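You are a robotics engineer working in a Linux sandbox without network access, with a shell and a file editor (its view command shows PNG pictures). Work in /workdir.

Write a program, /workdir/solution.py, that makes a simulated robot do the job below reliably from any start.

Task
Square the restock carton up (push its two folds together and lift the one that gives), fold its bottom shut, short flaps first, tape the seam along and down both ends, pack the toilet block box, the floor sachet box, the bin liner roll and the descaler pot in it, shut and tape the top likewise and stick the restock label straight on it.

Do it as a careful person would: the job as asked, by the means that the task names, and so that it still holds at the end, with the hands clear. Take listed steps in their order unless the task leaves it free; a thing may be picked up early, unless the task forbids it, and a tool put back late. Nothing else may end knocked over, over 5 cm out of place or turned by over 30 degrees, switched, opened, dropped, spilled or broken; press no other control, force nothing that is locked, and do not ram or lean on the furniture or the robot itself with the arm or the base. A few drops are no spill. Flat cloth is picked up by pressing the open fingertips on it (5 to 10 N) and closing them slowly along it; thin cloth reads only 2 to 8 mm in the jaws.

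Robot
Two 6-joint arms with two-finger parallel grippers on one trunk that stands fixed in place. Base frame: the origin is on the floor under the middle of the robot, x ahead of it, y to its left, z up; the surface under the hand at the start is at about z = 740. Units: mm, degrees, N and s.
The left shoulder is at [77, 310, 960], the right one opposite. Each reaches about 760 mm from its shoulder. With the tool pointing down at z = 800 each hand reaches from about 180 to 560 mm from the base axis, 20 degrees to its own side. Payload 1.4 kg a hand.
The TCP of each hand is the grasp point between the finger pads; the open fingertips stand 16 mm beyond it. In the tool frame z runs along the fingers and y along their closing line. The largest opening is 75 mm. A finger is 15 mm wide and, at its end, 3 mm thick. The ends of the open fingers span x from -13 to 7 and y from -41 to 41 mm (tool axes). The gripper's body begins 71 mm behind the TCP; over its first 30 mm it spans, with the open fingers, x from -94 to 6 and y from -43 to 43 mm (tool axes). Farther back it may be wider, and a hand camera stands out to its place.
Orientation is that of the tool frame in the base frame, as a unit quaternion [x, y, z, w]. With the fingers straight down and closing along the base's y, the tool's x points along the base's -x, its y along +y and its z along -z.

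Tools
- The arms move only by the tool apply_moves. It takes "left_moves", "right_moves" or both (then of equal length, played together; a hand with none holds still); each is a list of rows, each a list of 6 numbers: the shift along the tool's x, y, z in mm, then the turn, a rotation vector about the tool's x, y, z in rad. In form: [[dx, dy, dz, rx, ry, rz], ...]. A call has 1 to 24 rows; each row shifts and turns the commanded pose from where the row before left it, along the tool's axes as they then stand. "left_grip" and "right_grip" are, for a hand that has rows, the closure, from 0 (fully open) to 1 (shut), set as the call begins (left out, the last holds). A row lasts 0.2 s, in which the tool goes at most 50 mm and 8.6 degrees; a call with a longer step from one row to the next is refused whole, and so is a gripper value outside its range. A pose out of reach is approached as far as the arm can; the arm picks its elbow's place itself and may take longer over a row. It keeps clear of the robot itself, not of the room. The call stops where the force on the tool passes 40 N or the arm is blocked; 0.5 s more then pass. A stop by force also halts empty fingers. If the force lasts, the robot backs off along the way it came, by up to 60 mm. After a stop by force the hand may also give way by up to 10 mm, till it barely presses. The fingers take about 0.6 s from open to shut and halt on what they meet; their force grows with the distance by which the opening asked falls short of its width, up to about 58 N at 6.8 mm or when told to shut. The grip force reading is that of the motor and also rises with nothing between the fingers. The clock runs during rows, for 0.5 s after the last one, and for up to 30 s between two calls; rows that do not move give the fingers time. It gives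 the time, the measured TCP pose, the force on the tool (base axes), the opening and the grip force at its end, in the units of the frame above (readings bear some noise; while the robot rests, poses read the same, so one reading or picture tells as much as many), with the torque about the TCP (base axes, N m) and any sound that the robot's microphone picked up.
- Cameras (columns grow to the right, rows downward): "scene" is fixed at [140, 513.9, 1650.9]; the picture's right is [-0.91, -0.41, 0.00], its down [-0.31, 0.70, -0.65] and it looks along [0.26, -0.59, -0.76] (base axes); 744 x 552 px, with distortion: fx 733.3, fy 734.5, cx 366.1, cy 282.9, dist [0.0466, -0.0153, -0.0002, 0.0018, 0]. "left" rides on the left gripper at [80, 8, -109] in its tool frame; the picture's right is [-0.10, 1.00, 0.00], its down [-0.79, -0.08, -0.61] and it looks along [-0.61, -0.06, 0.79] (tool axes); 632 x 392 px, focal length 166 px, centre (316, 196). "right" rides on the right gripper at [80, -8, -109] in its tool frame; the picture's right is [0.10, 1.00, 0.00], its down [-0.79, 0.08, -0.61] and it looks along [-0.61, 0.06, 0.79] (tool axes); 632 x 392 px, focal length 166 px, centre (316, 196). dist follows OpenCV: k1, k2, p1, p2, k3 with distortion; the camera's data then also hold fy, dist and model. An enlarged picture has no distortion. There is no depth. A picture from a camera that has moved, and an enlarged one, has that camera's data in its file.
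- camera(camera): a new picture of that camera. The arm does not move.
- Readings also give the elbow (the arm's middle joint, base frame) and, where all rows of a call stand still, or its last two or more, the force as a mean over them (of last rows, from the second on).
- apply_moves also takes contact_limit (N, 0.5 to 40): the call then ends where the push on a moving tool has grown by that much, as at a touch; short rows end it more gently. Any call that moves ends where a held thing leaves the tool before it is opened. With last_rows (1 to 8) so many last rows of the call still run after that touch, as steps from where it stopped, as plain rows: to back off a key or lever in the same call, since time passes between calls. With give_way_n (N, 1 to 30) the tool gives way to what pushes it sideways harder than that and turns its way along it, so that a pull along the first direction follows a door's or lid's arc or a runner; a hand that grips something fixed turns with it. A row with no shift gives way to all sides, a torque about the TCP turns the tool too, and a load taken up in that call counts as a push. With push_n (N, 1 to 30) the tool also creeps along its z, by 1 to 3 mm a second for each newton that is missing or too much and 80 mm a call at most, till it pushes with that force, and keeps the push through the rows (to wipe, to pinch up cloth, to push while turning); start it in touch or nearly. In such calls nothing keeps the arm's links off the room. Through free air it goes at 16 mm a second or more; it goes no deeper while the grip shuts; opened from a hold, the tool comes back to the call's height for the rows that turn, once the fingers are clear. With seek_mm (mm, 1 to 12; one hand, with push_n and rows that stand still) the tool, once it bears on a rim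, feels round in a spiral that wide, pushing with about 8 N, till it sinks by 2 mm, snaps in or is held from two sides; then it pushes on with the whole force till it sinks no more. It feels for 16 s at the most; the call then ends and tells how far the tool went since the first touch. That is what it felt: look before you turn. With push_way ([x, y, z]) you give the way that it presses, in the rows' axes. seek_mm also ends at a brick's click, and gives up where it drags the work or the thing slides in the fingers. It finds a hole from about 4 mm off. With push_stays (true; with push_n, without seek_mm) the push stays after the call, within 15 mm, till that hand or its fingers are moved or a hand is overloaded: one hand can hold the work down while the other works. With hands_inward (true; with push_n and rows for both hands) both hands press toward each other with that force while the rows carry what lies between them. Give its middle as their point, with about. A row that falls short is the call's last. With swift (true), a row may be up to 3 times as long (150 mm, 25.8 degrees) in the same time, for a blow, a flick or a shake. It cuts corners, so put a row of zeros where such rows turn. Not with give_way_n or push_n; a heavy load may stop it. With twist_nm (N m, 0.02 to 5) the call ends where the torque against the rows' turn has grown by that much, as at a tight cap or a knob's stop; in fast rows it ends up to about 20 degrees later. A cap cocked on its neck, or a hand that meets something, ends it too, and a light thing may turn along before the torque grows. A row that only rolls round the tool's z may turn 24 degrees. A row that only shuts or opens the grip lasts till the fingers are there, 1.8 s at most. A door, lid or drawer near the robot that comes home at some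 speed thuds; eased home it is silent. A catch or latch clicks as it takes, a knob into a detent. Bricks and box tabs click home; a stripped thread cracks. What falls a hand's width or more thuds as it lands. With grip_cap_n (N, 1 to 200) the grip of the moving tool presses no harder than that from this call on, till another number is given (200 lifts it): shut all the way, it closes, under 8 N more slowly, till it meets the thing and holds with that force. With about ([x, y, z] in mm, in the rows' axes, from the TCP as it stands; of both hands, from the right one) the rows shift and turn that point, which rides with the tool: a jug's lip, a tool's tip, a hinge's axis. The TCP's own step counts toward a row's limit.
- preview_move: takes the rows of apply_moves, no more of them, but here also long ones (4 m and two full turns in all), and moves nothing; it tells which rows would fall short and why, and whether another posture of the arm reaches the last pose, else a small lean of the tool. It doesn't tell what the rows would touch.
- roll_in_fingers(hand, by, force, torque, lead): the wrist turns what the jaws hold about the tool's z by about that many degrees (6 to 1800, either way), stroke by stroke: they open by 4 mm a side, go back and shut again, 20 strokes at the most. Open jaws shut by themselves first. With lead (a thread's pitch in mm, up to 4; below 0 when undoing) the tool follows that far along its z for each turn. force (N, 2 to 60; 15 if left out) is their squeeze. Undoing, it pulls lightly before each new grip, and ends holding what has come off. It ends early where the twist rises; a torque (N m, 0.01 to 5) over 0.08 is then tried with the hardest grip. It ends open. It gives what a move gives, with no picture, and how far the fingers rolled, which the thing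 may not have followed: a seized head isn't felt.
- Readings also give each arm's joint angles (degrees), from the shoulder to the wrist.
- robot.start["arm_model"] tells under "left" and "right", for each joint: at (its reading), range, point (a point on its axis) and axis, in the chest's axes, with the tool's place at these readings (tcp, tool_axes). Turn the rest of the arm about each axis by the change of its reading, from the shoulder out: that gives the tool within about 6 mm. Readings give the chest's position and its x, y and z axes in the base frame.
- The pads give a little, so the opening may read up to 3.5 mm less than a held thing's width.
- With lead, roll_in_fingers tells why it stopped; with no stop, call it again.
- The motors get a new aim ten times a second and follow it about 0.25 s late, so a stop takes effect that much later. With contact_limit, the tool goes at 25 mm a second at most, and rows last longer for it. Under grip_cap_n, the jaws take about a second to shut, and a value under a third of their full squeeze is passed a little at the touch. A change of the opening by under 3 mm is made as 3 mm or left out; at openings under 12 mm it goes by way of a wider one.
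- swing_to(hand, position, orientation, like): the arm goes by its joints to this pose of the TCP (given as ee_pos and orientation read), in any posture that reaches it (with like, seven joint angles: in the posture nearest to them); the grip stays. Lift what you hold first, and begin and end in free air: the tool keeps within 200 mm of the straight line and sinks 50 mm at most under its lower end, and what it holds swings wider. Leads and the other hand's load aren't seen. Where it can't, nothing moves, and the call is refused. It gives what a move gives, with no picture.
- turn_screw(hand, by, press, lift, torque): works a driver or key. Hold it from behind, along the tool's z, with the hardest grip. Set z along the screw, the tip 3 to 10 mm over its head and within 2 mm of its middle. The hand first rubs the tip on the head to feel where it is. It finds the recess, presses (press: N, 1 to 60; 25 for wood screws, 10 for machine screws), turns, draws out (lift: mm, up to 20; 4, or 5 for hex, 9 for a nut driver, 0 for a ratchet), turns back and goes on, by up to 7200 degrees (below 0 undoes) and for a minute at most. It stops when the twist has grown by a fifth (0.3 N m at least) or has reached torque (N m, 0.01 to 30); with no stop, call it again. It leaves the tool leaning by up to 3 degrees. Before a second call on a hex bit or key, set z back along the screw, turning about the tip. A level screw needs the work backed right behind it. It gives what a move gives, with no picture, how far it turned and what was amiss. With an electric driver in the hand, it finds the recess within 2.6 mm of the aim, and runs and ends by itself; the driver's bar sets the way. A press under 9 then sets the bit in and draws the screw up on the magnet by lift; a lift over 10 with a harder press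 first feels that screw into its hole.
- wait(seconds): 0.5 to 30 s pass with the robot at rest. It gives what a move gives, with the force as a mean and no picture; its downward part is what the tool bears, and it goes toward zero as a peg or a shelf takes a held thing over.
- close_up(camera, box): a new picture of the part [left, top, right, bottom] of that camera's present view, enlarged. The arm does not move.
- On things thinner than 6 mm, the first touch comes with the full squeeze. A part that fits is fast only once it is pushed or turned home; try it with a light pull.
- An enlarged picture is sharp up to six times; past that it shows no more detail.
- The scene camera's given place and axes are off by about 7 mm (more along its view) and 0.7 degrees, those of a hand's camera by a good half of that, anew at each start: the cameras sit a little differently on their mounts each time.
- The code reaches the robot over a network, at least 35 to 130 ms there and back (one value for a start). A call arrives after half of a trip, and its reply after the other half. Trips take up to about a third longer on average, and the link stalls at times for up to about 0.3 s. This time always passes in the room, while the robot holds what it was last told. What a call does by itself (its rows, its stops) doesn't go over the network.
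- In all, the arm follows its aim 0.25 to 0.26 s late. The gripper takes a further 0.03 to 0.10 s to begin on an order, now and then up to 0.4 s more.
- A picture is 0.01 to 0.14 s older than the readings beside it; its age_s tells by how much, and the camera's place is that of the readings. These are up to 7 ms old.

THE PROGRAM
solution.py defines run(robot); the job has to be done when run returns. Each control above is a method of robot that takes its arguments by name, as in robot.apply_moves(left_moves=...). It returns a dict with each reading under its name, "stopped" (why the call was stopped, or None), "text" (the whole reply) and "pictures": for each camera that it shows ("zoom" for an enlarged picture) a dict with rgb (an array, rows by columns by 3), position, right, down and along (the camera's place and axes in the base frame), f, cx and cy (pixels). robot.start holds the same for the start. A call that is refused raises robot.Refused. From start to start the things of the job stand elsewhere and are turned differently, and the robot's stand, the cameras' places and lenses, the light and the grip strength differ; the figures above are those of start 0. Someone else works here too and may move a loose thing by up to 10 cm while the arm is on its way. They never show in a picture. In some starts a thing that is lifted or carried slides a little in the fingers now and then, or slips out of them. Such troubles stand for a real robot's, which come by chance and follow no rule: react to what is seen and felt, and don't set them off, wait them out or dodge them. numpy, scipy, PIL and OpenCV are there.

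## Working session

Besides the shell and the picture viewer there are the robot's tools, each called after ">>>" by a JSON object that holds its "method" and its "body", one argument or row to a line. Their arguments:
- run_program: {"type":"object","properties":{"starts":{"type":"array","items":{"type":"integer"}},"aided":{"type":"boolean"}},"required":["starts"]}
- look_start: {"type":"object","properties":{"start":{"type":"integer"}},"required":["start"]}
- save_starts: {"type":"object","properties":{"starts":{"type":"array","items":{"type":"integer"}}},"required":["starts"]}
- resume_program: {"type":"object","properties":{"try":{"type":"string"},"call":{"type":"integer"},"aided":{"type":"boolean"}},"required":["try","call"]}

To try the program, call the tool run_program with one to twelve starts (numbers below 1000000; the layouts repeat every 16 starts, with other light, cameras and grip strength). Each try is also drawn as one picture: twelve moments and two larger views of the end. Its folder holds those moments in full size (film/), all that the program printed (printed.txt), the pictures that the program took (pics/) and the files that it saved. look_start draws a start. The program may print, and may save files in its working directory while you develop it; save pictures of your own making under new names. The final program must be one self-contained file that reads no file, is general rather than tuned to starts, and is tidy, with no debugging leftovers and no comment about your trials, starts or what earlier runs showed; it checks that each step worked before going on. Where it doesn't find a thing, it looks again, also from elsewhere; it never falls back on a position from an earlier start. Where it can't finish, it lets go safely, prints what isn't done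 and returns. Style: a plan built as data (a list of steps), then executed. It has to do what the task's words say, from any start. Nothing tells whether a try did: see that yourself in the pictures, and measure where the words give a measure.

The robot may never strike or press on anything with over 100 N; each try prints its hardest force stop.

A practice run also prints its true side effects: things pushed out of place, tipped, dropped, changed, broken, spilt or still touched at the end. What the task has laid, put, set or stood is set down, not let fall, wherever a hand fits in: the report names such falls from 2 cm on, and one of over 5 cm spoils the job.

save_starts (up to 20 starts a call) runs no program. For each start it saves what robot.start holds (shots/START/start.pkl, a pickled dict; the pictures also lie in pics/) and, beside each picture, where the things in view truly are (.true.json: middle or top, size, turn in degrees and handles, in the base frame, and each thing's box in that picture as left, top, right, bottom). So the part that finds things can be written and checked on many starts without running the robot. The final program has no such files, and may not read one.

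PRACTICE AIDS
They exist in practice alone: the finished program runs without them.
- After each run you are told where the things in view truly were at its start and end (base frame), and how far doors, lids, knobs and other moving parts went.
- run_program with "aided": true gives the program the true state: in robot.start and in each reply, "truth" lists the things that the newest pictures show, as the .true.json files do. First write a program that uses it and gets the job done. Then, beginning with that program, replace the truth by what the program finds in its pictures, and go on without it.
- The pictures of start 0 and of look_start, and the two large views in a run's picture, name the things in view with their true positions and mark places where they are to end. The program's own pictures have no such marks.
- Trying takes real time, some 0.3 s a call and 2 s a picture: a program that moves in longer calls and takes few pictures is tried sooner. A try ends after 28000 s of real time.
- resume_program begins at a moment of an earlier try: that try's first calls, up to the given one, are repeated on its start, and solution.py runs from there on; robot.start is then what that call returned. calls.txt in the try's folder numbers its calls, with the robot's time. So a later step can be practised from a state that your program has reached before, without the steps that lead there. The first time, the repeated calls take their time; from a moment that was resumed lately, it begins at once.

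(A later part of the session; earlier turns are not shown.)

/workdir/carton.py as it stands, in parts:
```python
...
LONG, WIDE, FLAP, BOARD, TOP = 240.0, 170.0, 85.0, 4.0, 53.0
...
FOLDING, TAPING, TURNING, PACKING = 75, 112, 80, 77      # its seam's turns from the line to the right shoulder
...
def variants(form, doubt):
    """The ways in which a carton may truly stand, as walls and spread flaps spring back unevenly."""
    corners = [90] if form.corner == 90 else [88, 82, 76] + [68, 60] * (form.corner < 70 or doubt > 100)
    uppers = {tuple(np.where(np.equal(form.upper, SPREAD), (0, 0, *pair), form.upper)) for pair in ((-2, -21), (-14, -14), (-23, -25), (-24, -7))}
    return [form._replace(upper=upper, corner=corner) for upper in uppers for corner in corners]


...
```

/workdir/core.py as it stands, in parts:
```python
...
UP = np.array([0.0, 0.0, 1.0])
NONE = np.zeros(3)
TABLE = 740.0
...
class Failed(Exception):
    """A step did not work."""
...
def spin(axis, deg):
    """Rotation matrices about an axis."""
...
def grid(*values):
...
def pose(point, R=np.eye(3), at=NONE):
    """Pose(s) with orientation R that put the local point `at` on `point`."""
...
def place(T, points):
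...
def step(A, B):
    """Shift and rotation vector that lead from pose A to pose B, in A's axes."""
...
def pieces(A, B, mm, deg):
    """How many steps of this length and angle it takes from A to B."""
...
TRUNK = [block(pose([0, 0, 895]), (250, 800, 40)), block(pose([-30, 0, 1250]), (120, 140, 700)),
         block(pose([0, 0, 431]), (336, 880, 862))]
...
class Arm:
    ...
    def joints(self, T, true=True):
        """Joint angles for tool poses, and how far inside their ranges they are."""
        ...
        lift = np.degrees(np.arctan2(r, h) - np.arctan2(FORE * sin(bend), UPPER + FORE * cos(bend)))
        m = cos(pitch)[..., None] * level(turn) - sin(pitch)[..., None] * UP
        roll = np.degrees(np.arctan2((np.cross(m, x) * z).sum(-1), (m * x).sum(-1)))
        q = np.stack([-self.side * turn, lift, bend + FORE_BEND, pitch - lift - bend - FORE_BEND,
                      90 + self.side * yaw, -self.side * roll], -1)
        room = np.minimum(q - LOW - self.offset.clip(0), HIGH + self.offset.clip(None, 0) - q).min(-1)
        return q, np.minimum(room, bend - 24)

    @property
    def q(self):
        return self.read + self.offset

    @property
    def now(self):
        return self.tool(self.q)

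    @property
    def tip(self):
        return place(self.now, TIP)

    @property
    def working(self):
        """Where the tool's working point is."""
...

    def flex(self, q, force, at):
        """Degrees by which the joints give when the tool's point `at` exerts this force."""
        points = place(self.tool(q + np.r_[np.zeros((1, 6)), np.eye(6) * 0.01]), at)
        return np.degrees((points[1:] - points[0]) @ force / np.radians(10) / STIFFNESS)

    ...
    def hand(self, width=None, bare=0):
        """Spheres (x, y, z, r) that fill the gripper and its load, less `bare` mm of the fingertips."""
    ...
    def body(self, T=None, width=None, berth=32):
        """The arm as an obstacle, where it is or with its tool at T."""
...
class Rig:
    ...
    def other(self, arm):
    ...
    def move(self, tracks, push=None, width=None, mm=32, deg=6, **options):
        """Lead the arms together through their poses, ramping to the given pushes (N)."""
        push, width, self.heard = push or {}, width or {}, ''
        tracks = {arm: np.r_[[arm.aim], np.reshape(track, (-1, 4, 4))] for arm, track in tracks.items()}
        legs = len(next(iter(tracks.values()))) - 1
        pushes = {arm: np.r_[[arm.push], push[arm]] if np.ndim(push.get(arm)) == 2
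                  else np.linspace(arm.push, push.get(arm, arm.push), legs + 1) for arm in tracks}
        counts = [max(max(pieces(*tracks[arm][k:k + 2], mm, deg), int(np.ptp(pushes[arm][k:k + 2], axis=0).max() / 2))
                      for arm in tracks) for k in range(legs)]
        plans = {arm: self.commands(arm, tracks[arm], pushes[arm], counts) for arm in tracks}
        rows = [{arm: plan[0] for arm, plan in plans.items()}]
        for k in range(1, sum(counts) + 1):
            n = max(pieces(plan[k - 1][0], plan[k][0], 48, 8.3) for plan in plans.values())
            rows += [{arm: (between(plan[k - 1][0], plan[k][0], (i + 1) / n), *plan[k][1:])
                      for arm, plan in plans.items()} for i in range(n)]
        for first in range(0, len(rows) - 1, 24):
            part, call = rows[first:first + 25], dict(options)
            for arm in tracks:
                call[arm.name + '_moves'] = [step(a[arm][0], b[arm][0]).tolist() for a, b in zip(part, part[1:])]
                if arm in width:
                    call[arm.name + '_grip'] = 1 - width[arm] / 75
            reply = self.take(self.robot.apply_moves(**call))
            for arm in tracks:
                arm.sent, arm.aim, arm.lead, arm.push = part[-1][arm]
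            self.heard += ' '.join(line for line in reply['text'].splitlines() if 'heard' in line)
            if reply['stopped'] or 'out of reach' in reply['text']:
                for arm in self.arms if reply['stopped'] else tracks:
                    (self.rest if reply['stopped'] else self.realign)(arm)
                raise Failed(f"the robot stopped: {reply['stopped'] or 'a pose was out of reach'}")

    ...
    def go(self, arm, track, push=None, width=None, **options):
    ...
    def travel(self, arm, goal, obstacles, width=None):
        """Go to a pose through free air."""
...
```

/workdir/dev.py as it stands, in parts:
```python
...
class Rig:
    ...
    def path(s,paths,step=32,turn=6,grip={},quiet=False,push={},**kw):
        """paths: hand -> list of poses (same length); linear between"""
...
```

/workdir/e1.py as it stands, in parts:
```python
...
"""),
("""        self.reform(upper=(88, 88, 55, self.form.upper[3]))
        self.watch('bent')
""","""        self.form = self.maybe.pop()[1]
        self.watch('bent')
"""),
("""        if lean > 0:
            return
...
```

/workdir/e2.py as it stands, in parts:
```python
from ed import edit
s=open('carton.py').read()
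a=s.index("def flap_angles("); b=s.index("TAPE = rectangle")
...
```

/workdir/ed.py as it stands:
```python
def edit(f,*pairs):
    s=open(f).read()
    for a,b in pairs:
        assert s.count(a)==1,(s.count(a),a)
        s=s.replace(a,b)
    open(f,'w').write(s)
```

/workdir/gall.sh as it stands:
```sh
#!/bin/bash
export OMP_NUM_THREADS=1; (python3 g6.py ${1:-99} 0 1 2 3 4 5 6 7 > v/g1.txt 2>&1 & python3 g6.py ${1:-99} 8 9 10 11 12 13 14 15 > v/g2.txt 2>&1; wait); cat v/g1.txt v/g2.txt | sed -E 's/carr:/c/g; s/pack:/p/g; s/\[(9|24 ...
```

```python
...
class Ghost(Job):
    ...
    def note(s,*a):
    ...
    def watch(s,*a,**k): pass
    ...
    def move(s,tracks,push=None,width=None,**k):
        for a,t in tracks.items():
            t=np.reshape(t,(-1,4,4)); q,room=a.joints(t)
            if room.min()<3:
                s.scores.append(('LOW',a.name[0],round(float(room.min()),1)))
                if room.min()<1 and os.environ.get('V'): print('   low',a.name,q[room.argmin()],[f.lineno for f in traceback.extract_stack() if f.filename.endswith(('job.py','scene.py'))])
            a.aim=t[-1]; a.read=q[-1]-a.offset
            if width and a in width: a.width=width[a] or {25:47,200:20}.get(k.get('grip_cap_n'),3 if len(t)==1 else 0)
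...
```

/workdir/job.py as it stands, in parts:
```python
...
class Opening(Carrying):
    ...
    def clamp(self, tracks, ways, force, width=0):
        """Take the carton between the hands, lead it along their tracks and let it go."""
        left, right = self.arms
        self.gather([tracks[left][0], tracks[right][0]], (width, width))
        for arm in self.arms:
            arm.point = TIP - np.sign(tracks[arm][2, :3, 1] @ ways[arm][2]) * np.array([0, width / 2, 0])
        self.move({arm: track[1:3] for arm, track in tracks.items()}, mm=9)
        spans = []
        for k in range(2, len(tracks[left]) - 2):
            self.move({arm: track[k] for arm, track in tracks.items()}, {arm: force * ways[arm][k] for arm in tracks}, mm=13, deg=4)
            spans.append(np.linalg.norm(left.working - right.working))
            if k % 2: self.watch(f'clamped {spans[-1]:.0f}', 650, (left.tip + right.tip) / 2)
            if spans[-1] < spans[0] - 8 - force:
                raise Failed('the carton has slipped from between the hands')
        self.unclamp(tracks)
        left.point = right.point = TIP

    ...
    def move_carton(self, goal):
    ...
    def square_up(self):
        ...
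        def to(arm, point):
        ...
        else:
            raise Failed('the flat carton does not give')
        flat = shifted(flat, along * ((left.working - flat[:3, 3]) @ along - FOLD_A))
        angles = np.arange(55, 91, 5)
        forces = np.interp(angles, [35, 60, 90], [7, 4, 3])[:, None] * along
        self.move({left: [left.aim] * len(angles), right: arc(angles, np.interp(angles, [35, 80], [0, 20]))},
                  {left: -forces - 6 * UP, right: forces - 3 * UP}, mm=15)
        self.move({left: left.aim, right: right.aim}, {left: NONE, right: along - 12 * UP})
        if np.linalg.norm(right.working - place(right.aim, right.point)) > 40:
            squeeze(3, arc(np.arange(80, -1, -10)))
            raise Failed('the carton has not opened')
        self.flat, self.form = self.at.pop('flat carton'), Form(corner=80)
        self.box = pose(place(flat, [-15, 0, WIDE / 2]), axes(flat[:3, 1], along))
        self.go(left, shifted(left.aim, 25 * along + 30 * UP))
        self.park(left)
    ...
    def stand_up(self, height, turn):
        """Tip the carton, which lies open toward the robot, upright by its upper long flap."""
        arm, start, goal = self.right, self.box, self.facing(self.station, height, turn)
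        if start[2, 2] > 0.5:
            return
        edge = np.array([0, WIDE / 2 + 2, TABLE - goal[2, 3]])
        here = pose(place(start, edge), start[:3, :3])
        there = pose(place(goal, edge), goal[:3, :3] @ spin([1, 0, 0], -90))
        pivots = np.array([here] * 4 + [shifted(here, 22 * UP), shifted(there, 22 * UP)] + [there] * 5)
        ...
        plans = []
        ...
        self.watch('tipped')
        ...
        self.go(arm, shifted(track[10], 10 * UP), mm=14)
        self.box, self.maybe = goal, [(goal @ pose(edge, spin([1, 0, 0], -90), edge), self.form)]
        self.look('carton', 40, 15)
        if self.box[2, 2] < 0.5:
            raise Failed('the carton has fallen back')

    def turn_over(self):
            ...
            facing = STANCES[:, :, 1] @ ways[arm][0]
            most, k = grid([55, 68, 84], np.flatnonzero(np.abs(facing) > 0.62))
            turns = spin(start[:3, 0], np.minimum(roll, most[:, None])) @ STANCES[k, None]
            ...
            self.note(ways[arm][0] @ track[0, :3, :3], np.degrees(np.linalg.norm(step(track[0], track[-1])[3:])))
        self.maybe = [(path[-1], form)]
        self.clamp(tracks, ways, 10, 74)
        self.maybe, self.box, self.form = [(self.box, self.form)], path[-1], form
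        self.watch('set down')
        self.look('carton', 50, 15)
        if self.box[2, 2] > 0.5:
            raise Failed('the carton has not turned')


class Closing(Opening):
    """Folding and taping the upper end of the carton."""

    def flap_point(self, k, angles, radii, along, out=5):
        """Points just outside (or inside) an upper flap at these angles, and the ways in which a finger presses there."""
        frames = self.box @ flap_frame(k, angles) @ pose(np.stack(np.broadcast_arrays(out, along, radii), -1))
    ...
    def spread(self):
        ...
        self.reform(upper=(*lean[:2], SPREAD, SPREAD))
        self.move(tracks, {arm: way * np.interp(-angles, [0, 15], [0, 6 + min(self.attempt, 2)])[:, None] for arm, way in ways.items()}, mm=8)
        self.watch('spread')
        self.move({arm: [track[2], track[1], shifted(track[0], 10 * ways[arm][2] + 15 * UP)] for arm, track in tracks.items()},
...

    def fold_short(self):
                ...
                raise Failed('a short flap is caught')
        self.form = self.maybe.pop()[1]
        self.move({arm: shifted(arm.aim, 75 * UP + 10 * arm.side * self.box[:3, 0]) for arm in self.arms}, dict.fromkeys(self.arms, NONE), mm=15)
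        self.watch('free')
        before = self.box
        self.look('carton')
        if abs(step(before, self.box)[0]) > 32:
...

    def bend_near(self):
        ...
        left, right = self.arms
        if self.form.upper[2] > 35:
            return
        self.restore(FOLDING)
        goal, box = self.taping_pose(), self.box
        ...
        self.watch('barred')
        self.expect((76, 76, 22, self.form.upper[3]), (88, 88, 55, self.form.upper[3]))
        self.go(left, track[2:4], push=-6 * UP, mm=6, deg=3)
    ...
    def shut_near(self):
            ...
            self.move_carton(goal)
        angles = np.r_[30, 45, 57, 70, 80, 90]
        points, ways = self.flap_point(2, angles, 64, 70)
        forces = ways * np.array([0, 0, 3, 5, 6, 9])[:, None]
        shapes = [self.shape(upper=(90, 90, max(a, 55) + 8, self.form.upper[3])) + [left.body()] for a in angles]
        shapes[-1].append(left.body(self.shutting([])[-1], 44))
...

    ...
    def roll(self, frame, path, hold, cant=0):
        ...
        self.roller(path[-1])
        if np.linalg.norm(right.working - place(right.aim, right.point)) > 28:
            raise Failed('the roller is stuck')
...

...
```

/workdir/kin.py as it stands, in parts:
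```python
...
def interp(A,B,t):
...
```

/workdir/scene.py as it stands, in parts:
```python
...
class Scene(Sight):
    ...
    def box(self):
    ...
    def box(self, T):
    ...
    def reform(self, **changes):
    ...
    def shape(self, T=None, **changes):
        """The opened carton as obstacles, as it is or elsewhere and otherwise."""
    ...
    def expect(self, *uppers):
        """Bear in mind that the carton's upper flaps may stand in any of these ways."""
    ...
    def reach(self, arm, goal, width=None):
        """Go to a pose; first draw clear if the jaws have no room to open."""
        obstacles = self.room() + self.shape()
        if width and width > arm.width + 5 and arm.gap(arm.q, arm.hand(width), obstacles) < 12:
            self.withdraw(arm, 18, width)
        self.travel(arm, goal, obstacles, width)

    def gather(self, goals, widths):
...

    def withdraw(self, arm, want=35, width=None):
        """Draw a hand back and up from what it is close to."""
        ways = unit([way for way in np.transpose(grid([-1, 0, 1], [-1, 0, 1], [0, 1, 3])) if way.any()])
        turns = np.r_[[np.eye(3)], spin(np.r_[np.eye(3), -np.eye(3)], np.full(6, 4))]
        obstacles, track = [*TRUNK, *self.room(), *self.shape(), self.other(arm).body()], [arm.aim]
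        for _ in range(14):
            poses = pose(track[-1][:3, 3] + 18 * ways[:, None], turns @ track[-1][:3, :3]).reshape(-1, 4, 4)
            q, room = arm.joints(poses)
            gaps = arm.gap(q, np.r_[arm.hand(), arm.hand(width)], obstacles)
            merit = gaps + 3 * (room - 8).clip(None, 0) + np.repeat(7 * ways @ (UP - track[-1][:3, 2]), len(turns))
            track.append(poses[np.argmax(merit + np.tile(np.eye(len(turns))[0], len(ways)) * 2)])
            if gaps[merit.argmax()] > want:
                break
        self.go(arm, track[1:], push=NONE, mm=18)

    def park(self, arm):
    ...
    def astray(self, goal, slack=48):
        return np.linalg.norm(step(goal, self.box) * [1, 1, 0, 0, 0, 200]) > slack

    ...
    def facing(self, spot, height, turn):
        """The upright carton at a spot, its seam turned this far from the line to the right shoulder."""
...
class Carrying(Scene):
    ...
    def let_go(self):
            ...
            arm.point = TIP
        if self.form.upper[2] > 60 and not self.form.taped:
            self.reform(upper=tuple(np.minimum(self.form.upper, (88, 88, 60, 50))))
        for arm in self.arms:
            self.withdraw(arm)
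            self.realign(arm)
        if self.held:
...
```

```bash
cd /workdir && for x in "57 594" "53 457" "63 255" "63 257" "59 309" "49 385"; do set -- $x; echo == $x; grep -E "^($(($2-1))|$2|$(($2+1))) " runs/074_start$1/all.txt | sed 's/\[ */[/g; s/\. /  /g; s/\.\]/]/g; s/  */ /g' | cut -c1-260; grep '#####' runs/074_start$1/log.txt | awk -v n=$2 '{for(i=1;i<=NF;i++) if($i=="call" && $(i+1)<n) l=$0} END{print l}' | cut -c1-70; done
```

```text
== 57 594
593 1254.8 | l [305 449 993] e[1 -2 5] P[0 0 0] F[1 -0 -1] w0 q[-33 -5 103 66 87 -13] | r [652 17 816] e[3 1 3] P[0 0 0] F[-4 -3 2] w26 q[35 68 58 1 106 -78]
594 1256.0 | l [305 449 993] e[1 -2 5] P[0 0 0] F[1 -0 -2] w0 q[-33 -5 103 66 87 -13] | r [657 23 834] e[8 6 21] P[0 0 0] F[-2 -1 2] w0 q[35 67 58 -0 106 -78]
##### 29 peel the label off t 1229.4 call 584 cpu 251 real 2700 MB 288
== 53 457
456 1070.5 | l [305 451 987] e[1 -1 -1] P[0 0 0] F[1 0 0] w68 q[-31 -2 101 66 87 -11] | r [434 -197 789] e[3 2 1] P[0 0 0] F[4 6 1] w50 q[25 39 97 52 125 104]
457 1071.8 | l [305 451 987] e[1 -0 -1] P[0 0 0] F[-0 -0 0] w68 q[-31 -1 101 66 87 -11] | r [435 -198 788] e[10 3 19] P[0 0 0] F[-2 -1 13] w50 q[28 40 97 52 131 108]
##### 18 pack the descaler pot t 1035.2 call 445 cpu 217 real 2219 MB 
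== 63 255
254 552.8 | l [303 452 990] e[-1 1 2] P[0 0 0] F[2 1 1] w0 q[-34 -3 103 66 86 -14] | r [595 -578 791] e[-2 -5 -3] P[0 0 0] F[-7 10 -4] w22 q[-51 59 62 56 79 98]
255 554.0 | l [303 452 990] e[-1 1 2] P[0 0 0] F[2 1 2] w0 q[-34 -3 103 66 86 -14] | r [604 -578 790] e[8 -6 21] P[0 0 0] F[-3 3 -0] w22 q[-51 61 62 53 76 98]
##### 11 tape the bottom t 457.6 call 213 cpu 143 real 1196 MB 283 210
== 63 257
257 555.9 | l [303 452 990] e[-1 1 2] P[0 0 0] F[2 1 1] w0 q[-34 -3 103 66 86 -14] | r [604 -578 789] e[7 -6 20] P[0 0 0] F[-0 0 -0] w22 q[-51 61 62 53 76 98]
##### 11 tape the bottom t 457.6 call 213 cpu 143 real 1196 MB 283 210
== 59 309
309 675.1 | l [370 -60 931] e[11 -8 27] P[0 0 0] F[2 0 4] w74 q[60 16 138 -47 125 25] | r [477 -279 919] e[-0 -0 -1] P[0 0 0] F[1 0 -2] w0 q[-22 49 81 75 32 74]
310 676.2 | l [370 -61 931] e[11 -8 27] P[0 0 0] F[0 2 6] w74 q[60 16 138 -47 125 25] | r [478 -291 953] e[-0 -1 -1] P[0 0 0] F[4 -3 0] w0 q[-24 43 82 76 31 77]
##### 12 lay the carton on its side t 638.8 call 292 cpu 147 real 1505
== 49 385
384 793.7 | l [310 457 1002] e[0 -0 0] P[0 0 0] F[0 0 0] w74 q[-34 -4 101 69 85 -17] | r [525 -114 927] e[-2 -1 -2] P[0 0 0] F[3 0 2] w60 q[19 12 135 -28 95 93]
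385 797.6 | l [310 457 1002] e[0 -0 0] P[0 0 0] F[1 0 0] w74 q[-34 -4 101 69 85 -17] | r [677 -86 989] e[5 -4 27] P[0 0 0] F[-10 -4 4] w60 q[17 34 90 -9 93 91]
386 798.8 | l [310 457 1002] e[0 -0 0] P[0 0 0] F[-0 0 -0] w74 q[-34 -4 101 69 85 -17] | r [676 -85 974] e[5 -3 12] P[0 0 0] F[-4 -2 2] w0 q[17 35 90 -9 93 91]
##### 13 stand it on its bottom t 773.6 call 375 cpu 179 real 1765 MB 
```

```bash
cd /workdir && python3 - <<'E'
from ed import edit
edit('carton.py',("[88, 82, 76] + [68, 60] * (form.corner < 70 or doubt > 100)","[88, 82, 76, 68, 60] if form.corner < 70 or doubt > 100 else [88, 82, 76]"))
edit('core.py',
("""        counts = [max(max(pieces(*tracks[arm][k:k + 2], mm, deg), int(np.ptp(pushes[arm][k:k + 2], axis=0).max() / 2))
                      for arm in tracks) for k in range(legs)]
""","""        changes = np.max([np.abs(np.diff(np.c_[pushes[arm] / 2, arm.joints(track)[0] / deg / 1.5], axis=0)).max(1)
                          for arm, track in tracks.items()], 0)
        counts = [max(int(changes[k] + 0.5), *[pieces(*track[k:k + 2], mm, deg) for track in tracks.values()]) for k in range(legs)]
"""),
("""    def flex(self, q, force, at):""","""    @property
    def miss(self):
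        \"\"\"How far the working point is from its aim.\"\"\"
        return np.linalg.norm(self.working - place(self.aim, self.point))

    def flex(self, q, force, at):"""),
)
edit('scene.py',
("""        \"\"\"Go to a pose; first draw clear if the jaws have no room to open.\"\"\"
        obstacles = self.room() + self.shape()
        if width and width > arm.width + 5 and arm.gap(arm.q, arm.hand(width), obstacles) < 12:
            self.withdraw(arm, 18, width)
        self.travel(arm, goal, obstacles, width)
""","""        \"\"\"Go to a pose through free air, slowly where it begins or ends close to something.\"\"\"
        leaving, coming = (self.way_out(arm, T, 22, width, 4) for T in (arm.aim, goal))
        if len(leaving) > 1:
            self.go(arm, leaving[1:], push=NONE, mm=18)
        self.travel(arm, coming[-1], self.room() + self.shape(), width)
        if len(coming) > 1:
            self.go(arm, coming[-2::-1], mm=15)
        if arm.miss > 25:
            raise Failed(f'the {arm.name} hand has met something on its way')
"""),
("""    def withdraw(self, arm, want=35, width=None):
        \"\"\"Draw a hand back and up from what it is close to.\"\"\"
""","""    def way_out(self, arm, start, want, width=None, most=14):
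        \"\"\"Poses that lead a hand from this one back and up, until it is that far from everything or gets no farther.\"\"\"
"""),
("""        obstacles, track = [*TRUNK, *self.room(), *self.shape(), self.other(arm).body()], [arm.aim]
        for _ in range(14):
            poses = pose(track[-1][:3, 3] + 18 * ways[:, None], turns @ track[-1][:3, :3]).reshape(-1, 4, 4)
            q, room = arm.joints(poses)
            gaps = arm.gap(q, np.r_[arm.hand(), arm.hand(width)], obstacles)
            merit = gaps + 3 * (room - 8).clip(None, 0) + np.repeat(7 * ways @ (UP - track[-1][:3, 2]), len(turns))
            track.append(poses[np.argmax(merit + np.tile(np.eye(len(turns))[0], len(ways)) * 2)])
            if gaps[merit.argmax()] > want:
                break
        self.go(arm, track[1:], push=NONE, mm=18)
""","""        obstacles, hand = [*TRUNK, *self.room(), *self.shape(), self.other(arm).body()], np.r_[arm.hand(), arm.hand(width)]
        track, gap = [start], arm.gap(arm.joints(start)[0], hand, obstacles)
        while gap < want and len(track) <= most:
            poses = pose(track[-1][:3, 3] + 18 * ways[:, None], turns @ track[-1][:3, :3]).reshape(-1, 4, 4)
            q, room = arm.joints(poses)
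            gaps = arm.gap(q, hand, obstacles)
            liking = 7 * ways @ (UP - track[-1][:3, 2])
            k = np.argmax(gaps + 3 * (room - 8).clip(None, 0) + (liking[:, None] + 2 * np.eye(len(turns))[0]).ravel())
            if 5 < gaps[k] < gap + 1 or room[k] < 0:
                break
            track, gap = track + [poses[k]], gaps[k]
        return track
"""),
("""            self.withdraw(arm)
""","""            self.go(arm, self.way_out(arm, arm.aim, 55), mm=18)
"""),
("np.linalg.norm(step(goal, self.box) * [1, 1, 0, 0, 0, 200]) > slack","np.linalg.norm(step(goal, self.box) * [1, 1, 1, 200, 200, 200]) > slack"),
("""        if self.form.upper[2] > 60 and not self.form.taped:
            self.reform(upper=tuple(np.minimum(self.form.upper, (88, 88, 60, 50))))
""","""        if self.form.upper[2] > 50 and not self.form.taped:        # the long flaps spring back
            self.reform(upper=tuple(np.minimum(self.form.upper, (88, 88, 50 if self.form.upper[2] > 60 else 26, 50))))
"""),
)
edit('job.py',
("""        self.move({arm: track[1:3] for arm, track in tracks.items()}, mm=9)
        spans = []
""","""        self.move({arm: track[1:3] for arm, track in tracks.items()}, mm=9)
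        if max(arm.working[2] - place(arm.aim, arm.point)[2] for arm in self.arms) > 16:
            raise Failed('a finger has come down on the carton')
        spans = []
"""),
("""        if start[2, 2] > 0.5:
            return
        edge = np.array([0, WIDE / 2 + 2, TABLE - goal[2, 3]])
        here = pose(place(start, edge), start[:3, :3])
""","""        if self.box[2, 2] > 0.5:
            return
        edge = np.array([0, WIDE / 2 + 2, TABLE - goal[2, 3]])
        lying = goal @ pose(edge, spin([1, 0, 0], -90), edge)
        self.note('off lying', step(lying, self.box) * [1, 1, 1, 57, 57, 57])
        if self.form.corner == 90 and self.attempt and self.astray(lying, 90):
            self.move_carton(lying)
        here = pose(place(self.box, edge), self.box[:3, :3])
"""),
("arm, start, goal = self.right, self.box, self.facing(self.station, height, turn)","arm, goal = self.right, self.facing(self.station, height, turn)"),
("self.box, self.maybe = goal, [(goal @ pose(edge, spin([1, 0, 0], -90), edge), self.form)]","self.box, self.maybe = goal, [(lying, self.form)]"),
("""        if self.box[2, 2] < 0.5:
            return
        goal = self.facing(self.station + [30, 0], self.box[2, 3], TURNING)""","""        if not self.form.taped:
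            return
        goal = self.facing(self.station + [30, 0], self.box[2, 3], TURNING)"""),
("grid([55, 68, 84], np.flatnonzero","grid([48, 56], np.flatnonzero"),
("""        self.maybe = [(path[-1], form)]
        self.clamp(tracks, ways, 10, 74)
        self.maybe, self.box, self.form = [(self.box, self.form)], path[-1], form
""","""        edge = np.array([0, WIDE / 2 + 2, -TOP])
        self.maybe = [(path[-1], form), (path[-1] @ pose(edge, spin([1, 0, 0], 90), edge), form)]
        self.clamp(tracks, ways, 10, 74)
        self.maybe[0], self.box, self.form = (self.box, self.form), path[-1], form
"""),
("""        if self.box[2, 2] > 0.5:
            raise Failed('the carton has not turned')""","""        if self.form.taped:
            raise Failed('the carton has not turned')"""),
("""        self.move(tracks, {arm: way * np.interp(-angles, [0, 15], [0, 6 + min(self.attempt, 2)])[:, None] for arm, way in ways.items()}, mm=8)
""","""        self.move(tracks, {arm: np.outer(np.interp(-angles, [0, 15], [0, 1]), 8 * way[2] - 3.5 * UP) for arm, way in ways.items()}, mm=8)
"""),
("""        if self.form.upper[2] > 35:
            return
""","""        if self.form.upper[2] > 20:
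            return
"""),
("self.expect((76, 76, 22, self.form.upper[3]), (88, 88, 55, self.form.upper[3]))","self.expect((88, 88, 26, self.form.upper[3]))"),
("""        self.form = self.maybe.pop()[1]
        self.watch('bent')
        self.go(left, track[5], push=NONE, mm=8, deg=4)
        self.box, self.maybe = goal, [(box, self.form)]
""","""        self.reform(upper=(88, 88, 55, self.form.upper[3]))
        self.maybe = []
        self.watch('bent')
        self.go(left, track[5], push=NONE, mm=8, deg=4)
        self.box, self.maybe = goal, [(box, self.form)]
"""),
("""        angles = np.r_[30, 45, 57, 70, 80, 90]
""","""        angles = np.r_[np.linspace(self.form.upper[2] - 24, 57, 3), 70, 80, 90]
"""),
("self.shape(upper=(90, 90, max(a, 55) + 8, self.form.upper[3]))","self.shape(upper=(90, 90, max(a, self.form.upper[2]) + 8, self.form.upper[3]))"),
("if np.linalg.norm(right.working - place(right.aim, right.point)) > 40:","if right.miss > 40:"),
("if np.linalg.norm(right.working - place(right.aim, right.point)) > 28:","if right.miss > 28:"),
)
E
grep -n "withdraw" *.py | grep -v _v[0-9] | grep -E "^(core|sight|carton|scene|job|ghost|devjob)\.py"; cat ghost.py
```

```text
"""kinematic ghost of the Job, for planning studies"""
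import os,traceback,sys,numpy as np,builtins,pickle
sys.path.insert(0,'/workdir')
from job import *
np.set_printoptions(precision=1,suppress=True,linewidth=200)
class Ghost(Job):
    def __init__(s,L=None):
        s.take=lambda r:r; s.rest=lambda a:None
        Job.__init__(s,type('R',(),{'start':{}})); del s.rest
        s.scores=[]; s.heard='snap rip'; s.loud=False
        for a in s.arms:
            a.read=a.joints(pose([300,400*a.side,1000],leaning(0,15,0)))[0]; a.width=40; s.rest(a)
            a.eye=pose([80,8*a.side,-109],axes([-.605,-.06*a.side,.794],[-.098*a.side,.995,0])); a.focal=166
        if L is not None: s.at=pickle.load(open('/workdir/sv/at.pkl','rb'))[L]
    def note(s,*a):
        keys=[x if isinstance(x,str) else None for x in a]
        if 'score' in keys: s.scores.append((a[0],a[1][0],round(float(a[keys.index('score')+1]),2)))
        if s.loud: print('  ',*a)
    def watch(s,*a,**k): pass
    roller=sighted=watch
    def glance(s,*a,**k): return [0]
    def shows(s,v,p,c): return 0 if c=='white' else 1
    def settle(s,*a): pass
    realign=settle
    def locate(s,*a,**k): return True
    n=0
    def gun_seat(s):
        s.n+=1; return np.array([0,0,float(os.environ.get('PIV',0))*(s.n%5!=1)])
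    def move(s,tracks,push=None,width=None,**k):
        for a,t in tracks.items():
            t=np.reshape(t,(-1,4,4)); q,room=a.joints(t)
            if room.min()<3:
                s.scores.append(('LOW',a.name[0],round(float(room.min()),1)))
                if room.min()<1 and os.environ.get('V'): print('   low',a.name,q[room.argmin()],[f.lineno for f in traceback.extract_stack() if f.filename.endswith(('job.py','scene.py'))])
            a.aim=t[-1]; a.read=q[-1]-a.offset
            if width and a in width: a.width=width[a] or {25:47,200:20}.get(k.get('grip_cap_n'),3 if len(t)==1 else 0)
Model.agreement=lambda s,p,*a: np.ones((2,len(p)))
Model.fit=lambda s,v,T,*a: (T,np.ones(2),2)
import scene as _sc
```

```bash
cd /workdir && (./gall.sh > g_a.txt 2>&1 &) ; cat sight.py
```

```text
from core import *
from functools import cached_property
# ---------------------------------------------------------------- pictures and self-calibration

ARM_DOUBT = np.r_[[3.0] * 6, [4] * 3, 3, 2.5, 5, [0.006] * 3]   # joint zeros, fingertips, camera mount
VIEW_DOUBT = np.r_[[0.4] * 3, [0.0025] * 3]                     # play in the joints
SLACK = np.r_[[2.0] * 3, [0.007] * 3]                           # how far a camera may be off after calibration
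PICTURE = np.array([632.0, 392.0])
LABEL_HEIGHT = TABLE + 75
MIDWAY = np.array([0.0, 15, 116, 49, 90, 0])                    # a posture in the middle of an arm's space
SURVEY = np.array([(-5, 15, 75, 70, 122, -100), (-25, -5, 82, 74, 115, -100), (-23, -5, 70, 70, 55, -30),
                   (-6, -30, 93, 56, 67, -61), (-15, -40, 138, 42, 43, -77), (-7, -44, 158, -10, 74, -60),
                   (52, -21, 159, 20, 131, -96), (28, 8, 128, 16, 110, -106), (24, 24, 91, 58, 97, -99),
                   (21, 20, 49, 72, 87, 43), (17, -12, 107, 15, 74, 94), (6, 1, 152, 7, 26, 106)], float)


def covered(rays, centres, radii):
    """Which unit rays from a camera meet one of these spheres, given in its frame."""
    far = np.linalg.norm(centres, axis=1)
    ahead = far > radii + 25
    return (rays @ centres[ahead].T > np.sqrt(far[ahead] ** 2 - radii[ahead] ** 2)).any(-1)


class View:
    """A picture from a hand's camera. It follows the arm's calibration."""

    def __init__(self, picture, arm, arms):
        self.arm, self.read, self.rgb, self.f = arm, arm.read, picture['rgb'], picture['f']
        self.middle = np.array([picture['cx'], picture['cy']]) - 0.5
        given = pose(np.array(picture['position']), axes(picture['along'], picture['right']))
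        self.mount = np.linalg.inv(arm.tool(arm.read, true=False)) @ given
        self.open = self.past(arms)

    @property
    def T(self):
        return self.arm.tool(self.read + self.arm.offset) @ self.arm.lens @ self.mount

    def past(self, arms):
        """Mask of the pixels that no part of the robot covers."""
        height, width = self.rgb.shape[:2]
        rays = unit(self.rays(np.dstack(np.meshgrid(np.arange(2, width, 4), np.arange(2, height, 4)))))
        robot = np.zeros(rays.shape[:2], bool)
        for arm in arms:
            centres, radii = arm.spheres(arm.q, arm.hand())
            robot |= covered(rays, place(np.linalg.inv(self.T), centres), radii + (4 if arm is self.arm else 20))
        robot = ndimage.binary_dilation(robot, iterations=2)
        return cv2.resize(np.uint8(~robot), (width, height), interpolation=cv2.INTER_NEAREST)

    def rays(self, pixels):
        return np.concatenate([(pixels - self.middle) / self.f, np.ones_like(pixels[..., :1])], -1)

    def pixels(self, points, frame=np.eye(4)):
        """Where points, given in one frame or in each of many, show in the picture."""
        lens = np.array([[self.f, 0, self.middle[0]], [0, self.f, self.middle[1]], [0, 0, 1]])
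        P = np.float32(lens @ np.linalg.inv(self.T)[:3] @ frame)
        rays = np.float32(points) @ np.swapaxes(P[..., :3], -1, -2) + P[..., None, :, 3]
        return (rays[..., :2] / rays[..., 2:].clip(1e-3)).clip(-999, 9999)

    @cached_property
    def colours(self):
        """For each pixel, the number of the likeliest colour."""
        tint = tints(cv2.GaussianBlur(self.rgb, (3, 3), 0.7)) - np.float32(self.arm.tint)
        odd = [(((tint - c[:3]) / c[3:]) ** 2).sum(-1) for c in np.float32(list(COLOURS.values()))]
        return np.uint8(np.argmin(odd + [np.full_like(odd[0], 14)], axis=0))

    @cached_property
    def edges(self):
        """For each pixel, the cosine and sine of twice the angle across an edge, scaled by how marked that is."""
        logs = cv2.GaussianBlur(np.log(self.rgb + np.float32(12)), (0, 0), 0.6)
        x, y = (cv2.Sobel(logs, -1, *way, scale=0.125) for way in ((1, 0), (0, 1)))
        strength = (x * x + y * y).sum(-1, keepdims=True)
        around = cv2.GaussianBlur(strength, (0, 0), 1.5)[..., None]
        return np.dstack([(x * x - y * y).sum(-1), (2 * x * y).sum(-1)]) / (0.4 * strength + around + 0.0015)

    def grain(self, blur):
        return cv2.GaussianBlur(self.edges, (0, 0), blur + 0.3) * np.hypot(1, blur / 1.2)

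    def drape(self, surface, *layers):
        """Layers of this picture as they lie on a grid of points."""
        where = self.pixels(surface)
        return [cv2.remap(layer, where, None, cv2.INTER_LINEAR) for layer in layers]


def surfaces():
    """Grids of points near which print can be expected: just over the table, and on a slope behind it."""
    x, y = np.mgrid[860:200:-1.2, 480:-560:-1.2]
    yield np.dstack([x, y, 0 * x + TABLE + 35])
    rise, turn = np.mgrid[380:0:-1.2, 40:-110:-0.1]
    yield level(turn) * (690 + 0.48 * rise[..., None]) + UP * (TABLE + 0.88 * rise[..., None])


def features(view, surface):
    """Pixels, rough places and descriptors of the marks that a view shows when draped over a surface."""
    grey, known = view.drape(surface, cv2.cvtColor(view.rgb, cv2.COLOR_RGB2GRAY), view.open)
    keys, looks = cv2.SIFT_create(1200, contrastThreshold=0.02).detectAndCompute(grey, cv2.erode(known, np.ones((9, 9))))
    if len(keys) < 8:
        return np.zeros((0, 2)), np.zeros((0, 3)), np.zeros((0, 128))
    cells = np.array([key.pt[::-1] for key in keys]).T
    places = np.stack([ndimage.map_coordinates(surface[..., k], cells, order=1) for k in range(3)], -1)
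    return view.pixels(places), places, np.sqrt(looks / looks.sum(1, keepdims=True))


def matches(one, other):
    """Pairs of features that look alike and agree, plane by plane, with a homography."""
    if not len(one[0]) or not len(other[0]):
        return
    alike = one[2] @ other[2].T * (spatial.distance.cdist(one[1], other[1]) < 160)
    second, first = -np.sort(-alike, axis=1)[:, 1::-1].T
    b = alike.argmax(1)
    a = np.flatnonzero((1 - first < 0.52 * (1 - second)) & (alike.argmax(0)[b] == np.arange(len(b))))
    while len(a) >= 7:
        agree = cv2.findHomography(one[0][a], other[0][b[a]], cv2.RANSAC, 2.0)[1].ravel() > 0
        if agree.sum() < 7:
            break
        yield from zip(a[agree], b[a[agree]])
        a = a[~agree]


def sightings(views):
    """For each sighting of a mark that three views or more show: view, mark and pixel; and the marks' rough places."""
    found, pairs = [], []
    for surface in surfaces():
        batch = [features(view, surface) for view in views]
        firsts = sum(len(f[0]) for f in found) + np.cumsum([0] + [len(f[0]) for f in batch])
        pairs += [(firsts[i] + a, firsts[k] + b) for i in range(len(views)) for k in range(i)
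                  for a, b in matches(batch[i], batch[k])]
        found += batch
    if len(pairs) < 300:
        raise Failed('too few marks are in view to calibrate the arms')
    pixels, places = (np.concatenate([f[k] for f in found]) for k in (0, 1))
    seen_in = np.concatenate([np.full(len(f[0]), k % len(views)) for k, f in enumerate(found)])
    links = sparse.coo_matrix((np.ones(len(pairs)), np.transpose(pairs)), (len(pixels),) * 2)
    marks = sparse.csgraph.connected_components(links, directed=False)[1]
    kept = np.bincount(marks)[marks] >= 3
    _, first, marks = np.unique(marks[kept], return_index=True, return_inverse=True)
    return seen_in[kept], marks, pixels[kept], places[kept][first]


def calibrate(arms, views):
    """Find each arm's joint zeros, shoulder place and camera mount, so that all views agree on where the
    marks in them lie (bundle adjustment). Returns the median miss in pixels."""
    seen_in, marks, pixels, places = sightings(views)
    owner = np.array([arms.index(view.arm) for view in views])
    reads, mounts, middles, focals = (np.array([getattr(view, name) for view in views])
                                      for name in ('read', 'mount', 'middle', 'f'))

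    def base(arm, errors):
        return errors[..., 6:9] + (arm.tool(MIDWAY, False) - arm.tool(MIDWAY + errors[..., :6], False))[..., :3, 3]

    def cameras(own):
        errors = own[:, :15] * ARM_DOUBT
        tools = np.array([shifted(arm.tool(reads + errors[:, :6], False), base(arm, errors)) for arm in arms])
        T = tools[owner, np.arange(len(views))] @ motion(errors[:, 9:]) @ mounts @ motion(own[:, 15:] * VIEW_DOUBT)
        return np.linalg.inv(T)[seen_in]

    def misses(T, moved):
        local = (T[:, :3, :3] @ (places + 500 * moved)[marks, :, None])[..., 0] + T[:, :3, 3]
        return middles[seen_in] + focals[seen_in, None] * local[:, :2] / local[:, 2:].clip(30) - pixels

    of_view = np.c_[15 * owner[:, None] + np.arange(15), 30 + np.arange(6 * len(views)).reshape(-1, 6)]
    of_mark = 30 + 6 * len(views) + np.arange(places.size).reshape(-1, 3)
    columns = np.repeat(np.c_[of_view[seen_in], of_mark[marks]], 2, axis=0)
    x = np.zeros(of_mark.max() + 1)
    for scale in np.r_[np.geomspace(40, 0.7, 10), [0.7] * 6]:
        own, moved = x[of_view], x[of_mark]
        T = cameras(own)
        miss = misses(T, moved)
        nudged = [misses(cameras(own + e), moved) for e in 1e-4 * np.eye(21)] + [misses(T, moved + e) for e in 1e-4 * np.eye(3)]
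        weight = 1 / np.sqrt(scale ** 2 + (miss ** 2).sum(1, keepdims=True))
        slopes = np.stack([(n - miss) * weight / 1e-4 for n in nudged], -1)
        J = sparse.csr_matrix((slopes.ravel(), columns.ravel(), np.arange(len(columns) + 1) * 24), (len(columns), len(x)))
        order = np.arange(len(x))[::-1]
        normal = (J.T @ J + sparse.identity(len(x))).tocsc()[order][:, order]
        x -= sparse.linalg.spsolve(normal, (J.T @ (miss * weight).ravel() + x * (np.arange(len(x)) < of_mark.min()))[order], permc_spec='NATURAL')[order]
    heights = (places + 500 * x[of_mark])[:, 2]
    trials = LABEL_HEIGHT + np.arange(-22, 22, 0.25)
    label = trials[np.exp(-(heights[:, None] - trials) ** 2 / 3).sum(0).argmax()]
    for arm, errors in zip(arms, x[:30].reshape(2, 15) * ARM_DOUBT):
        arm.offset, arm.base, arm.lens = errors[:6], base(arm, errors) + UP * (LABEL_HEIGHT - label), motion(errors[9:])
    return np.median(np.linalg.norm(miss, axis=1))


# ---------------------------------------------------------------- finding things

COLOURS = {  # log of red/green, blue/green and brightness, less the table's; then their spreads
    'table': (0, 0, 0, 0.02, 0.05, 0.3), 'card': (0.06, -0.01, -0.3, 0.03, 0.06, 0.45),
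    'white': (-0.15, 0.29, 0.3, 0.07, 0.12, 0.3), 'dark': (-0.13, 0.26, -0.9, 0.1, 0.15, 0.35),
    'blue': (-0.45, 0.9, -0.3, 0.25, 0.3, 0.5), 'green': (-0.7, -0.1, -0.3, 0.25, 0.2, 0.5),
    'yellow': (0.06, -1.2, -0.3, 0.07, 0.4, 0.4), 'red': (0.87, 0.15, -0.5, 0.2, 0.15, 0.4),
    'orange': (0.26, -0.42, -0.35, 0.07, 0.15, 0.4)}


def tints(rgb):
    return np.log(rgb + np.float32(6)) @ np.float32([[1, 0, 1 / 3], [-1, -1, 1 / 3], [0, 1, 1 / 3]])


def table_tint(views):
    """The table's colour as one camera renders it."""
    x, y = np.mgrid[300:660:8.0, -500:300:8.0]
    layers = [view.drape(np.dstack([x, y, 0 * x + TABLE]), view.rgb, view.open) for view in views]
    seen = tints(np.concatenate([rgb[known > 0] for rgb, known in layers]))
    seen = seen[(np.abs(seen - np.median(seen, 0)) < (0.1, 0.08, 0.5)).all(1)]
    return np.median(seen[seen[:, 0] - seen[:, 2] / 8 < np.percentile(seen[:, 0] - seen[:, 2] / 8, 60)], 0)


def rectangle(x0, x1, y0, y1, z):
    return np.array([(x0, y0, z), (x1, y0, z), (x1, y1, z), (x0, y1, z), (x0, y0, z)], float)


def circle(x, y, radius, z):
    return np.array([x, y, z]) + radius * level(np.arange(0, 361, 20))


def filled(outline):
    """Points spread over the inside of a closed outline."""
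    rim = dotted(outline, np.linalg.norm(np.diff(outline, axis=0), axis=1).sum() / 14)[0]
    middle = outline[1:].mean(0)
    return middle + np.r_[0.88 * (rim - middle), 0.5 * (rim[::2] - middle)]


def dotted(line, apart):
    """Points along a line of straight pieces, and its direction at each."""
    counts = np.maximum(np.linalg.norm(np.diff(line, axis=0), axis=1) / apart, 1).round().astype(int)
    points = [np.linspace(a, b, 2 * n + 1)[1::2] for a, b, n in zip(line, line[1:], counts)]
    return np.concatenate(points), np.repeat(unit(np.diff(line, axis=0)), counts, axis=0)


def sample(layer, where):
    return cv2.remap(layer, where, None, cv2.INTER_NEAREST if layer.dtype == np.uint8 else cv2.INTER_LINEAR)


def alignment(edges, ways):
    """How well the edges found in a picture run along these directions."""
    x, y = np.moveaxis(ways, -1, 0)
    return ((y * y - x * x) * edges[..., 0] - 2 * x * y * edges[..., 1]) / (x * x + y * y + 1e-3)


def hidden(eye, points, blocks):
    """Which points lie behind a block, seen from the eye."""
    behind = np.zeros(len(points), bool)
    for centre, R, half in blocks:
        start, way = (eye - centre) @ R, (points - eye) @ R + 1e-9
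        walls = np.array([(side * (half - 0.6) - start) / way for side in (-1, 1)])
        enter, leave = walls.min(0).max(1), walls.max(0).min(1)
        behind |= (enter < leave) & (enter < 1) & (leave > 0)
    return behind


class Model:
    """What a thing looks like, in its own frame: lines that show as edges, coloured points, and blocks that hide."""

    def __init__(self, lines, paint, blocks=()):
        self.radius = np.linalg.norm(np.concatenate(lines)[:, :2], axis=1).max()
        self.edges, self.ways = map(np.concatenate, zip(*[dotted(line, self.radius / 9) for line in lines]))
        self.spots = np.concatenate([points for _, points in paint])
        self.colours = np.concatenate([[list(COLOURS).index(colour)] * len(points) for colour, points in paint])
        self.blocks = blocks

    def in_sight(self, points, view, T, others):
        eye = view.T[:3, 3]
        return np.flatnonzero(~hidden(place(np.linalg.inv(T), eye), points, self.blocks) & ~hidden(eye, place(T, points), others))

    def agreement(self, poses, views, blur, others, most):
        """For each pose, the shares of the colours and of the edges that the views bear out. Each view may have its own poses."""
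        sums, random = np.zeros((2, 2, poses.shape[-3])), np.random.default_rng(0)
        for view, own in zip(views, np.broadcast_to(poses, (len(views), *poses.shape[-3:]))):
            middle = own[len(own) // 2]
            ray = view.T[:3, 3] - middle[:3, 3]
            scale = view.f / np.linalg.norm(ray)
            for kind, points in enumerate((self.spots, self.edges)):
                picks = random.permutation(self.in_sight(points, view, middle, others))[:most]
                if not len(picks):
                    continue
                where = view.pixels(points[picks], own)
                known = sample(view.open, where)
                if kind:
                    match = alignment(sample(view.grain(blur * scale), where), view.pixels(points[picks] + self.ways[picks], own) - where)
                else:
                    match = sample(view.colours, where) == self.colours[picks]
                counts = np.array([(match * known).sum(1), 0.8 * known.sum(1) + 0.2 * len(picks) / len(views)])
                sums[kind] += min(scale, 1.5) * max(unit(ray)[2], 0.2) * counts / len(picks)
        return 0.8 * sums[:, 0] / sums[:, 1].clip(1e-6)

    def moved(self, T, x, y, turn):
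        """Poses off T in the table's plane; the turn is counted in mm at the rim."""
        return pose(T[:3, 3] + np.c_[x, y, 0 * x], spin(UP, np.degrees(turn / self.radius)) @ T[:3, :3])

    def polish(self, views, T, others):
        """Draw the lines onto the nearest edges, allowing each camera to be a little off. Returns the pose and its shares."""
        x, trials = np.zeros(3 + 6 * len(views)), np.r_[np.zeros((1, 9)), np.eye(9) * 0.2]
        doubt, across = np.r_[[20.0] * 3, np.ones(6 * len(views))], np.linspace(-2.5, 2.5, 31)[:, None]
        picks = [self.in_sight(self.edges, view, T, others) for view in views]
        for mm in np.geomspace(4, 0.8, 14):
            normal, pull, seen = np.diag(doubt ** -2), -x / doubt ** 2, []
            for k, view in enumerate(views):
                own = np.r_[0:3, 3 + 6 * k:9 + 6 * k]
                near, points = x[own] + trials, self.edges[picks[k]]
                poses = view.T @ motion(near[:, 3:] * SLACK) @ np.linalg.inv(view.T) @ self.moved(T, *near[:, :3].T)
                seen.append(poses[:1])
                if not len(points):
                    continue
                where = view.pixels(points, poses)
                ways = unit(view.pixels(points + self.ways[picks[k]], poses[0]) - where[0] + 1e-4)
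                side = ways[:, ::-1] * [1, -1] * (0.8 + mm * view.f / np.linalg.norm(place(T, points) - view.T[:3, 3], axis=1))[:, None]
                probes = np.float32(where[0] + across[..., None] * side)
                votes = alignment(sample(view.edges, probes), ways).clip(0) ** 2 * sample(view.open, probes) * np.exp(-across ** 2 / 2)
                weights = 0.3 * votes.sum(0) / (votes.sum(0) + 0.5)
                slopes = ((where[1:] - where[0]) * side).sum(-1) / (side ** 2).sum(-1) / 0.2
                normal[np.ix_(own, own)] += slopes * weights @ slopes.T
                pull[own] += slopes * weights @ ((votes * across).sum(0) / (votes.sum(0) + 1e-6))
            x += np.linalg.solve(normal, pull)
        return self.moved(T, *x[:3, None])[0], self.agreement(np.array(seen), views, 0.6, others, 400)[:, 0]

    def fit(self, views, guess, reach, swing, others=()):
        """The pose within `reach` mm and `swing` degrees of the guess that best fits the views, its shares and its merit."""
        def search(T, mm, counts, most):
            poses = self.moved(T, *grid(*[np.arange(-n, n + 1) * mm for n in counts]))
            parts = [poses[k::len(poses) // 8000 + 1] for k in range(len(poses) // 8000 + 1)]
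            poses, shares = np.concatenate(parts), np.concatenate([self.agreement(part, views, 0.55 * mm, others, most).T for part in parts])
            ranks = np.argsort(-merit(poses, shares))[:4000]
            return poses[ranks], shares[ranks]

        def merit(poses, shares):
            taken = clearance(poses[..., None, :3, 3], 0, others) < 0
            return shares.sum(-1) - taken - 0.02 * (((poses[..., :2, 3] - guess[:2, 3]) / reach) ** 2).sum(-1)

        first = np.clip(self.radius / 5, 8, 16)
        counts = np.ceil(np.r_[np.broadcast_to(reach, 2), np.radians(swing) * self.radius] / first)
        poses, found = search(guess, first, counts, 24 if counts[:2].prod() > 100 else 80)[0], []
        while len(poses) and len(found) < 7:
            near, shares = poses, None
            poses = poses[np.abs(place(poses, self.edges[::9]) - place(poses[0], self.edges[::9])).max((1, 2)) > 1.6 * first]
            for mm in np.geomspace(first / 2, 0.4 if len(views) > 8 else 2, 5 if len(views) > 8 else 3):
                near, shares = search(near[0], mm, (2, 2, 2 if swing else 0), 300)
            found.append((near[0], shares[0]) if len(views) > 8 else self.polish(views, near[0], others))
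        return max([(T, shares, merit(T, shares)) for T, shares in found], key=lambda fit: fit[2])


class Sight(Rig):
    """The robot with its hand cameras."""

    def snap(self, arm, box=(0, 0, *PICTURE)):
        reply = self.take(self.robot.close_up(camera=arm.name, box=[int(side) for side in box]))
        return View(reply['pictures']['zoom'], arm, self.arms)

    def survey(self):
        """Picture the table from many postures, high over it, and calibrate the arms by these views."""
        views = []
        for q in SURVEY:
            tracks = {arm: arm.tool(np.linspace(arm.joints(arm.aim)[0], q, 13)[1:]) for arm in self.arms}
            self.move(tracks, width=dict.fromkeys(self.arms, 0), mm=45, deg=8)
            self.take(self.robot.wait(seconds=0.5))
            views += [self.snap(arm) for arm in self.arms]
        if calibrate(self.arms, views) > 0.8:
            raise Failed('the pictures do not agree on where the arms are')
        for arm in self.arms:
            own = [view for view in views if view.arm is arm]
            arm.aim, arm.tint = arm.tool(arm.joints(arm.sent, true=False)[0] + arm.offset - arm.lead), table_tint(own)
            arm.eye, arm.focal = arm.lens @ own[0].mount, own[0].f
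        return views

    def glance(self, points, margin=25, arms=None):
        """Enlarged views of some points, from each hand camera that has most of them in sight as it stands."""
        views = []
        for arm in arms or self.arms:
            local = place(np.linalg.inv(arm.now @ arm.eye), points)
            pixels = PICTURE / 2 + arm.focal * local[:, :2] / local[:, 2:].clip(1)
            inside = (np.abs(pixels / PICTURE - 0.5) < 0.5).all(1)
            far = np.median(local[:, 2])
            if inside.mean() > 0.4 and far < 650:
                low, high = pixels[inside].min(0), pixels[inside].max(0)
                size = PICTURE * np.clip(((high - low + 2 * margin * arm.focal / far) / PICTURE).max(), 0.2, 1)
                corner = np.clip((low + high - size) / 2, 0, PICTURE - size)
                views.append(self.snap(arm, np.r_[corner, corner + size]))
        return views

    def lookout(self, arm, points, far, obstacles, screens, avoid):
        """A pose from which the arm's camera has a steep and whole view of some points, past the screens and
        unlike the views to avoid. Returns it with its line of sight and its score."""
        aside, ahead, k = grid([-0.4, 0, 0.4], [-0.3, -0.1], np.flatnonzero(STANCES[:, 2, 2] < -0.4)[::2])
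        rays = (STANCES[k] @ unit(np.c_[ahead, aside, 0 * aside + 1])[..., None])[..., 0]
        steep = (rays[:, 2] < -0.6) & (rays[:, 2] > -0.95)
        for ray in avoid:
            steep &= rays @ ray < 0.9
        rays, middle, other, hand = rays[steep], points.mean(0), self.other(arm).body(berth=55), arm.hand()
        poses = pose(middle - far * rays, STANCES[k[steep]], arm.eye[:3, 3])
        scores = arm.rate(poses[:, None], [[*TRUNK, other, *obstacles]], hand).clip(None, 1.2)
        local = place(np.linalg.inv(poses @ arm.eye), points[::len(points) // 24 + 1])
        seen = (np.abs(arm.focal * local[..., :2]) < 0.46 * PICTURE * local[..., 2:]).all(-1)
        seen &= ~covered(unit(local), place(np.linalg.inv(arm.eye), hand[:, :3]), hand[:, 3] + 8)
        eyes = middle - far * rays
        seen &= ~np.transpose([hidden(point, eyes, screens) for point in points[::len(points) // 24 + 1]])
        sight = middle - np.linspace(0.25, 0.9, 5)[:, None] * far * rays[:, None]
        scores = np.where(scores > 0.4, scores + 3 * seen.mean(1) + clearance(sight, 0, [other]).clip(None, 60) / 60, -9)
        scores -= np.linalg.norm((arm.joints(poses)[0] - arm.q) * SWEEP, axis=1) / 500
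        return poses[scores.argmax()], rays[scores.argmax()], scores.max()
```

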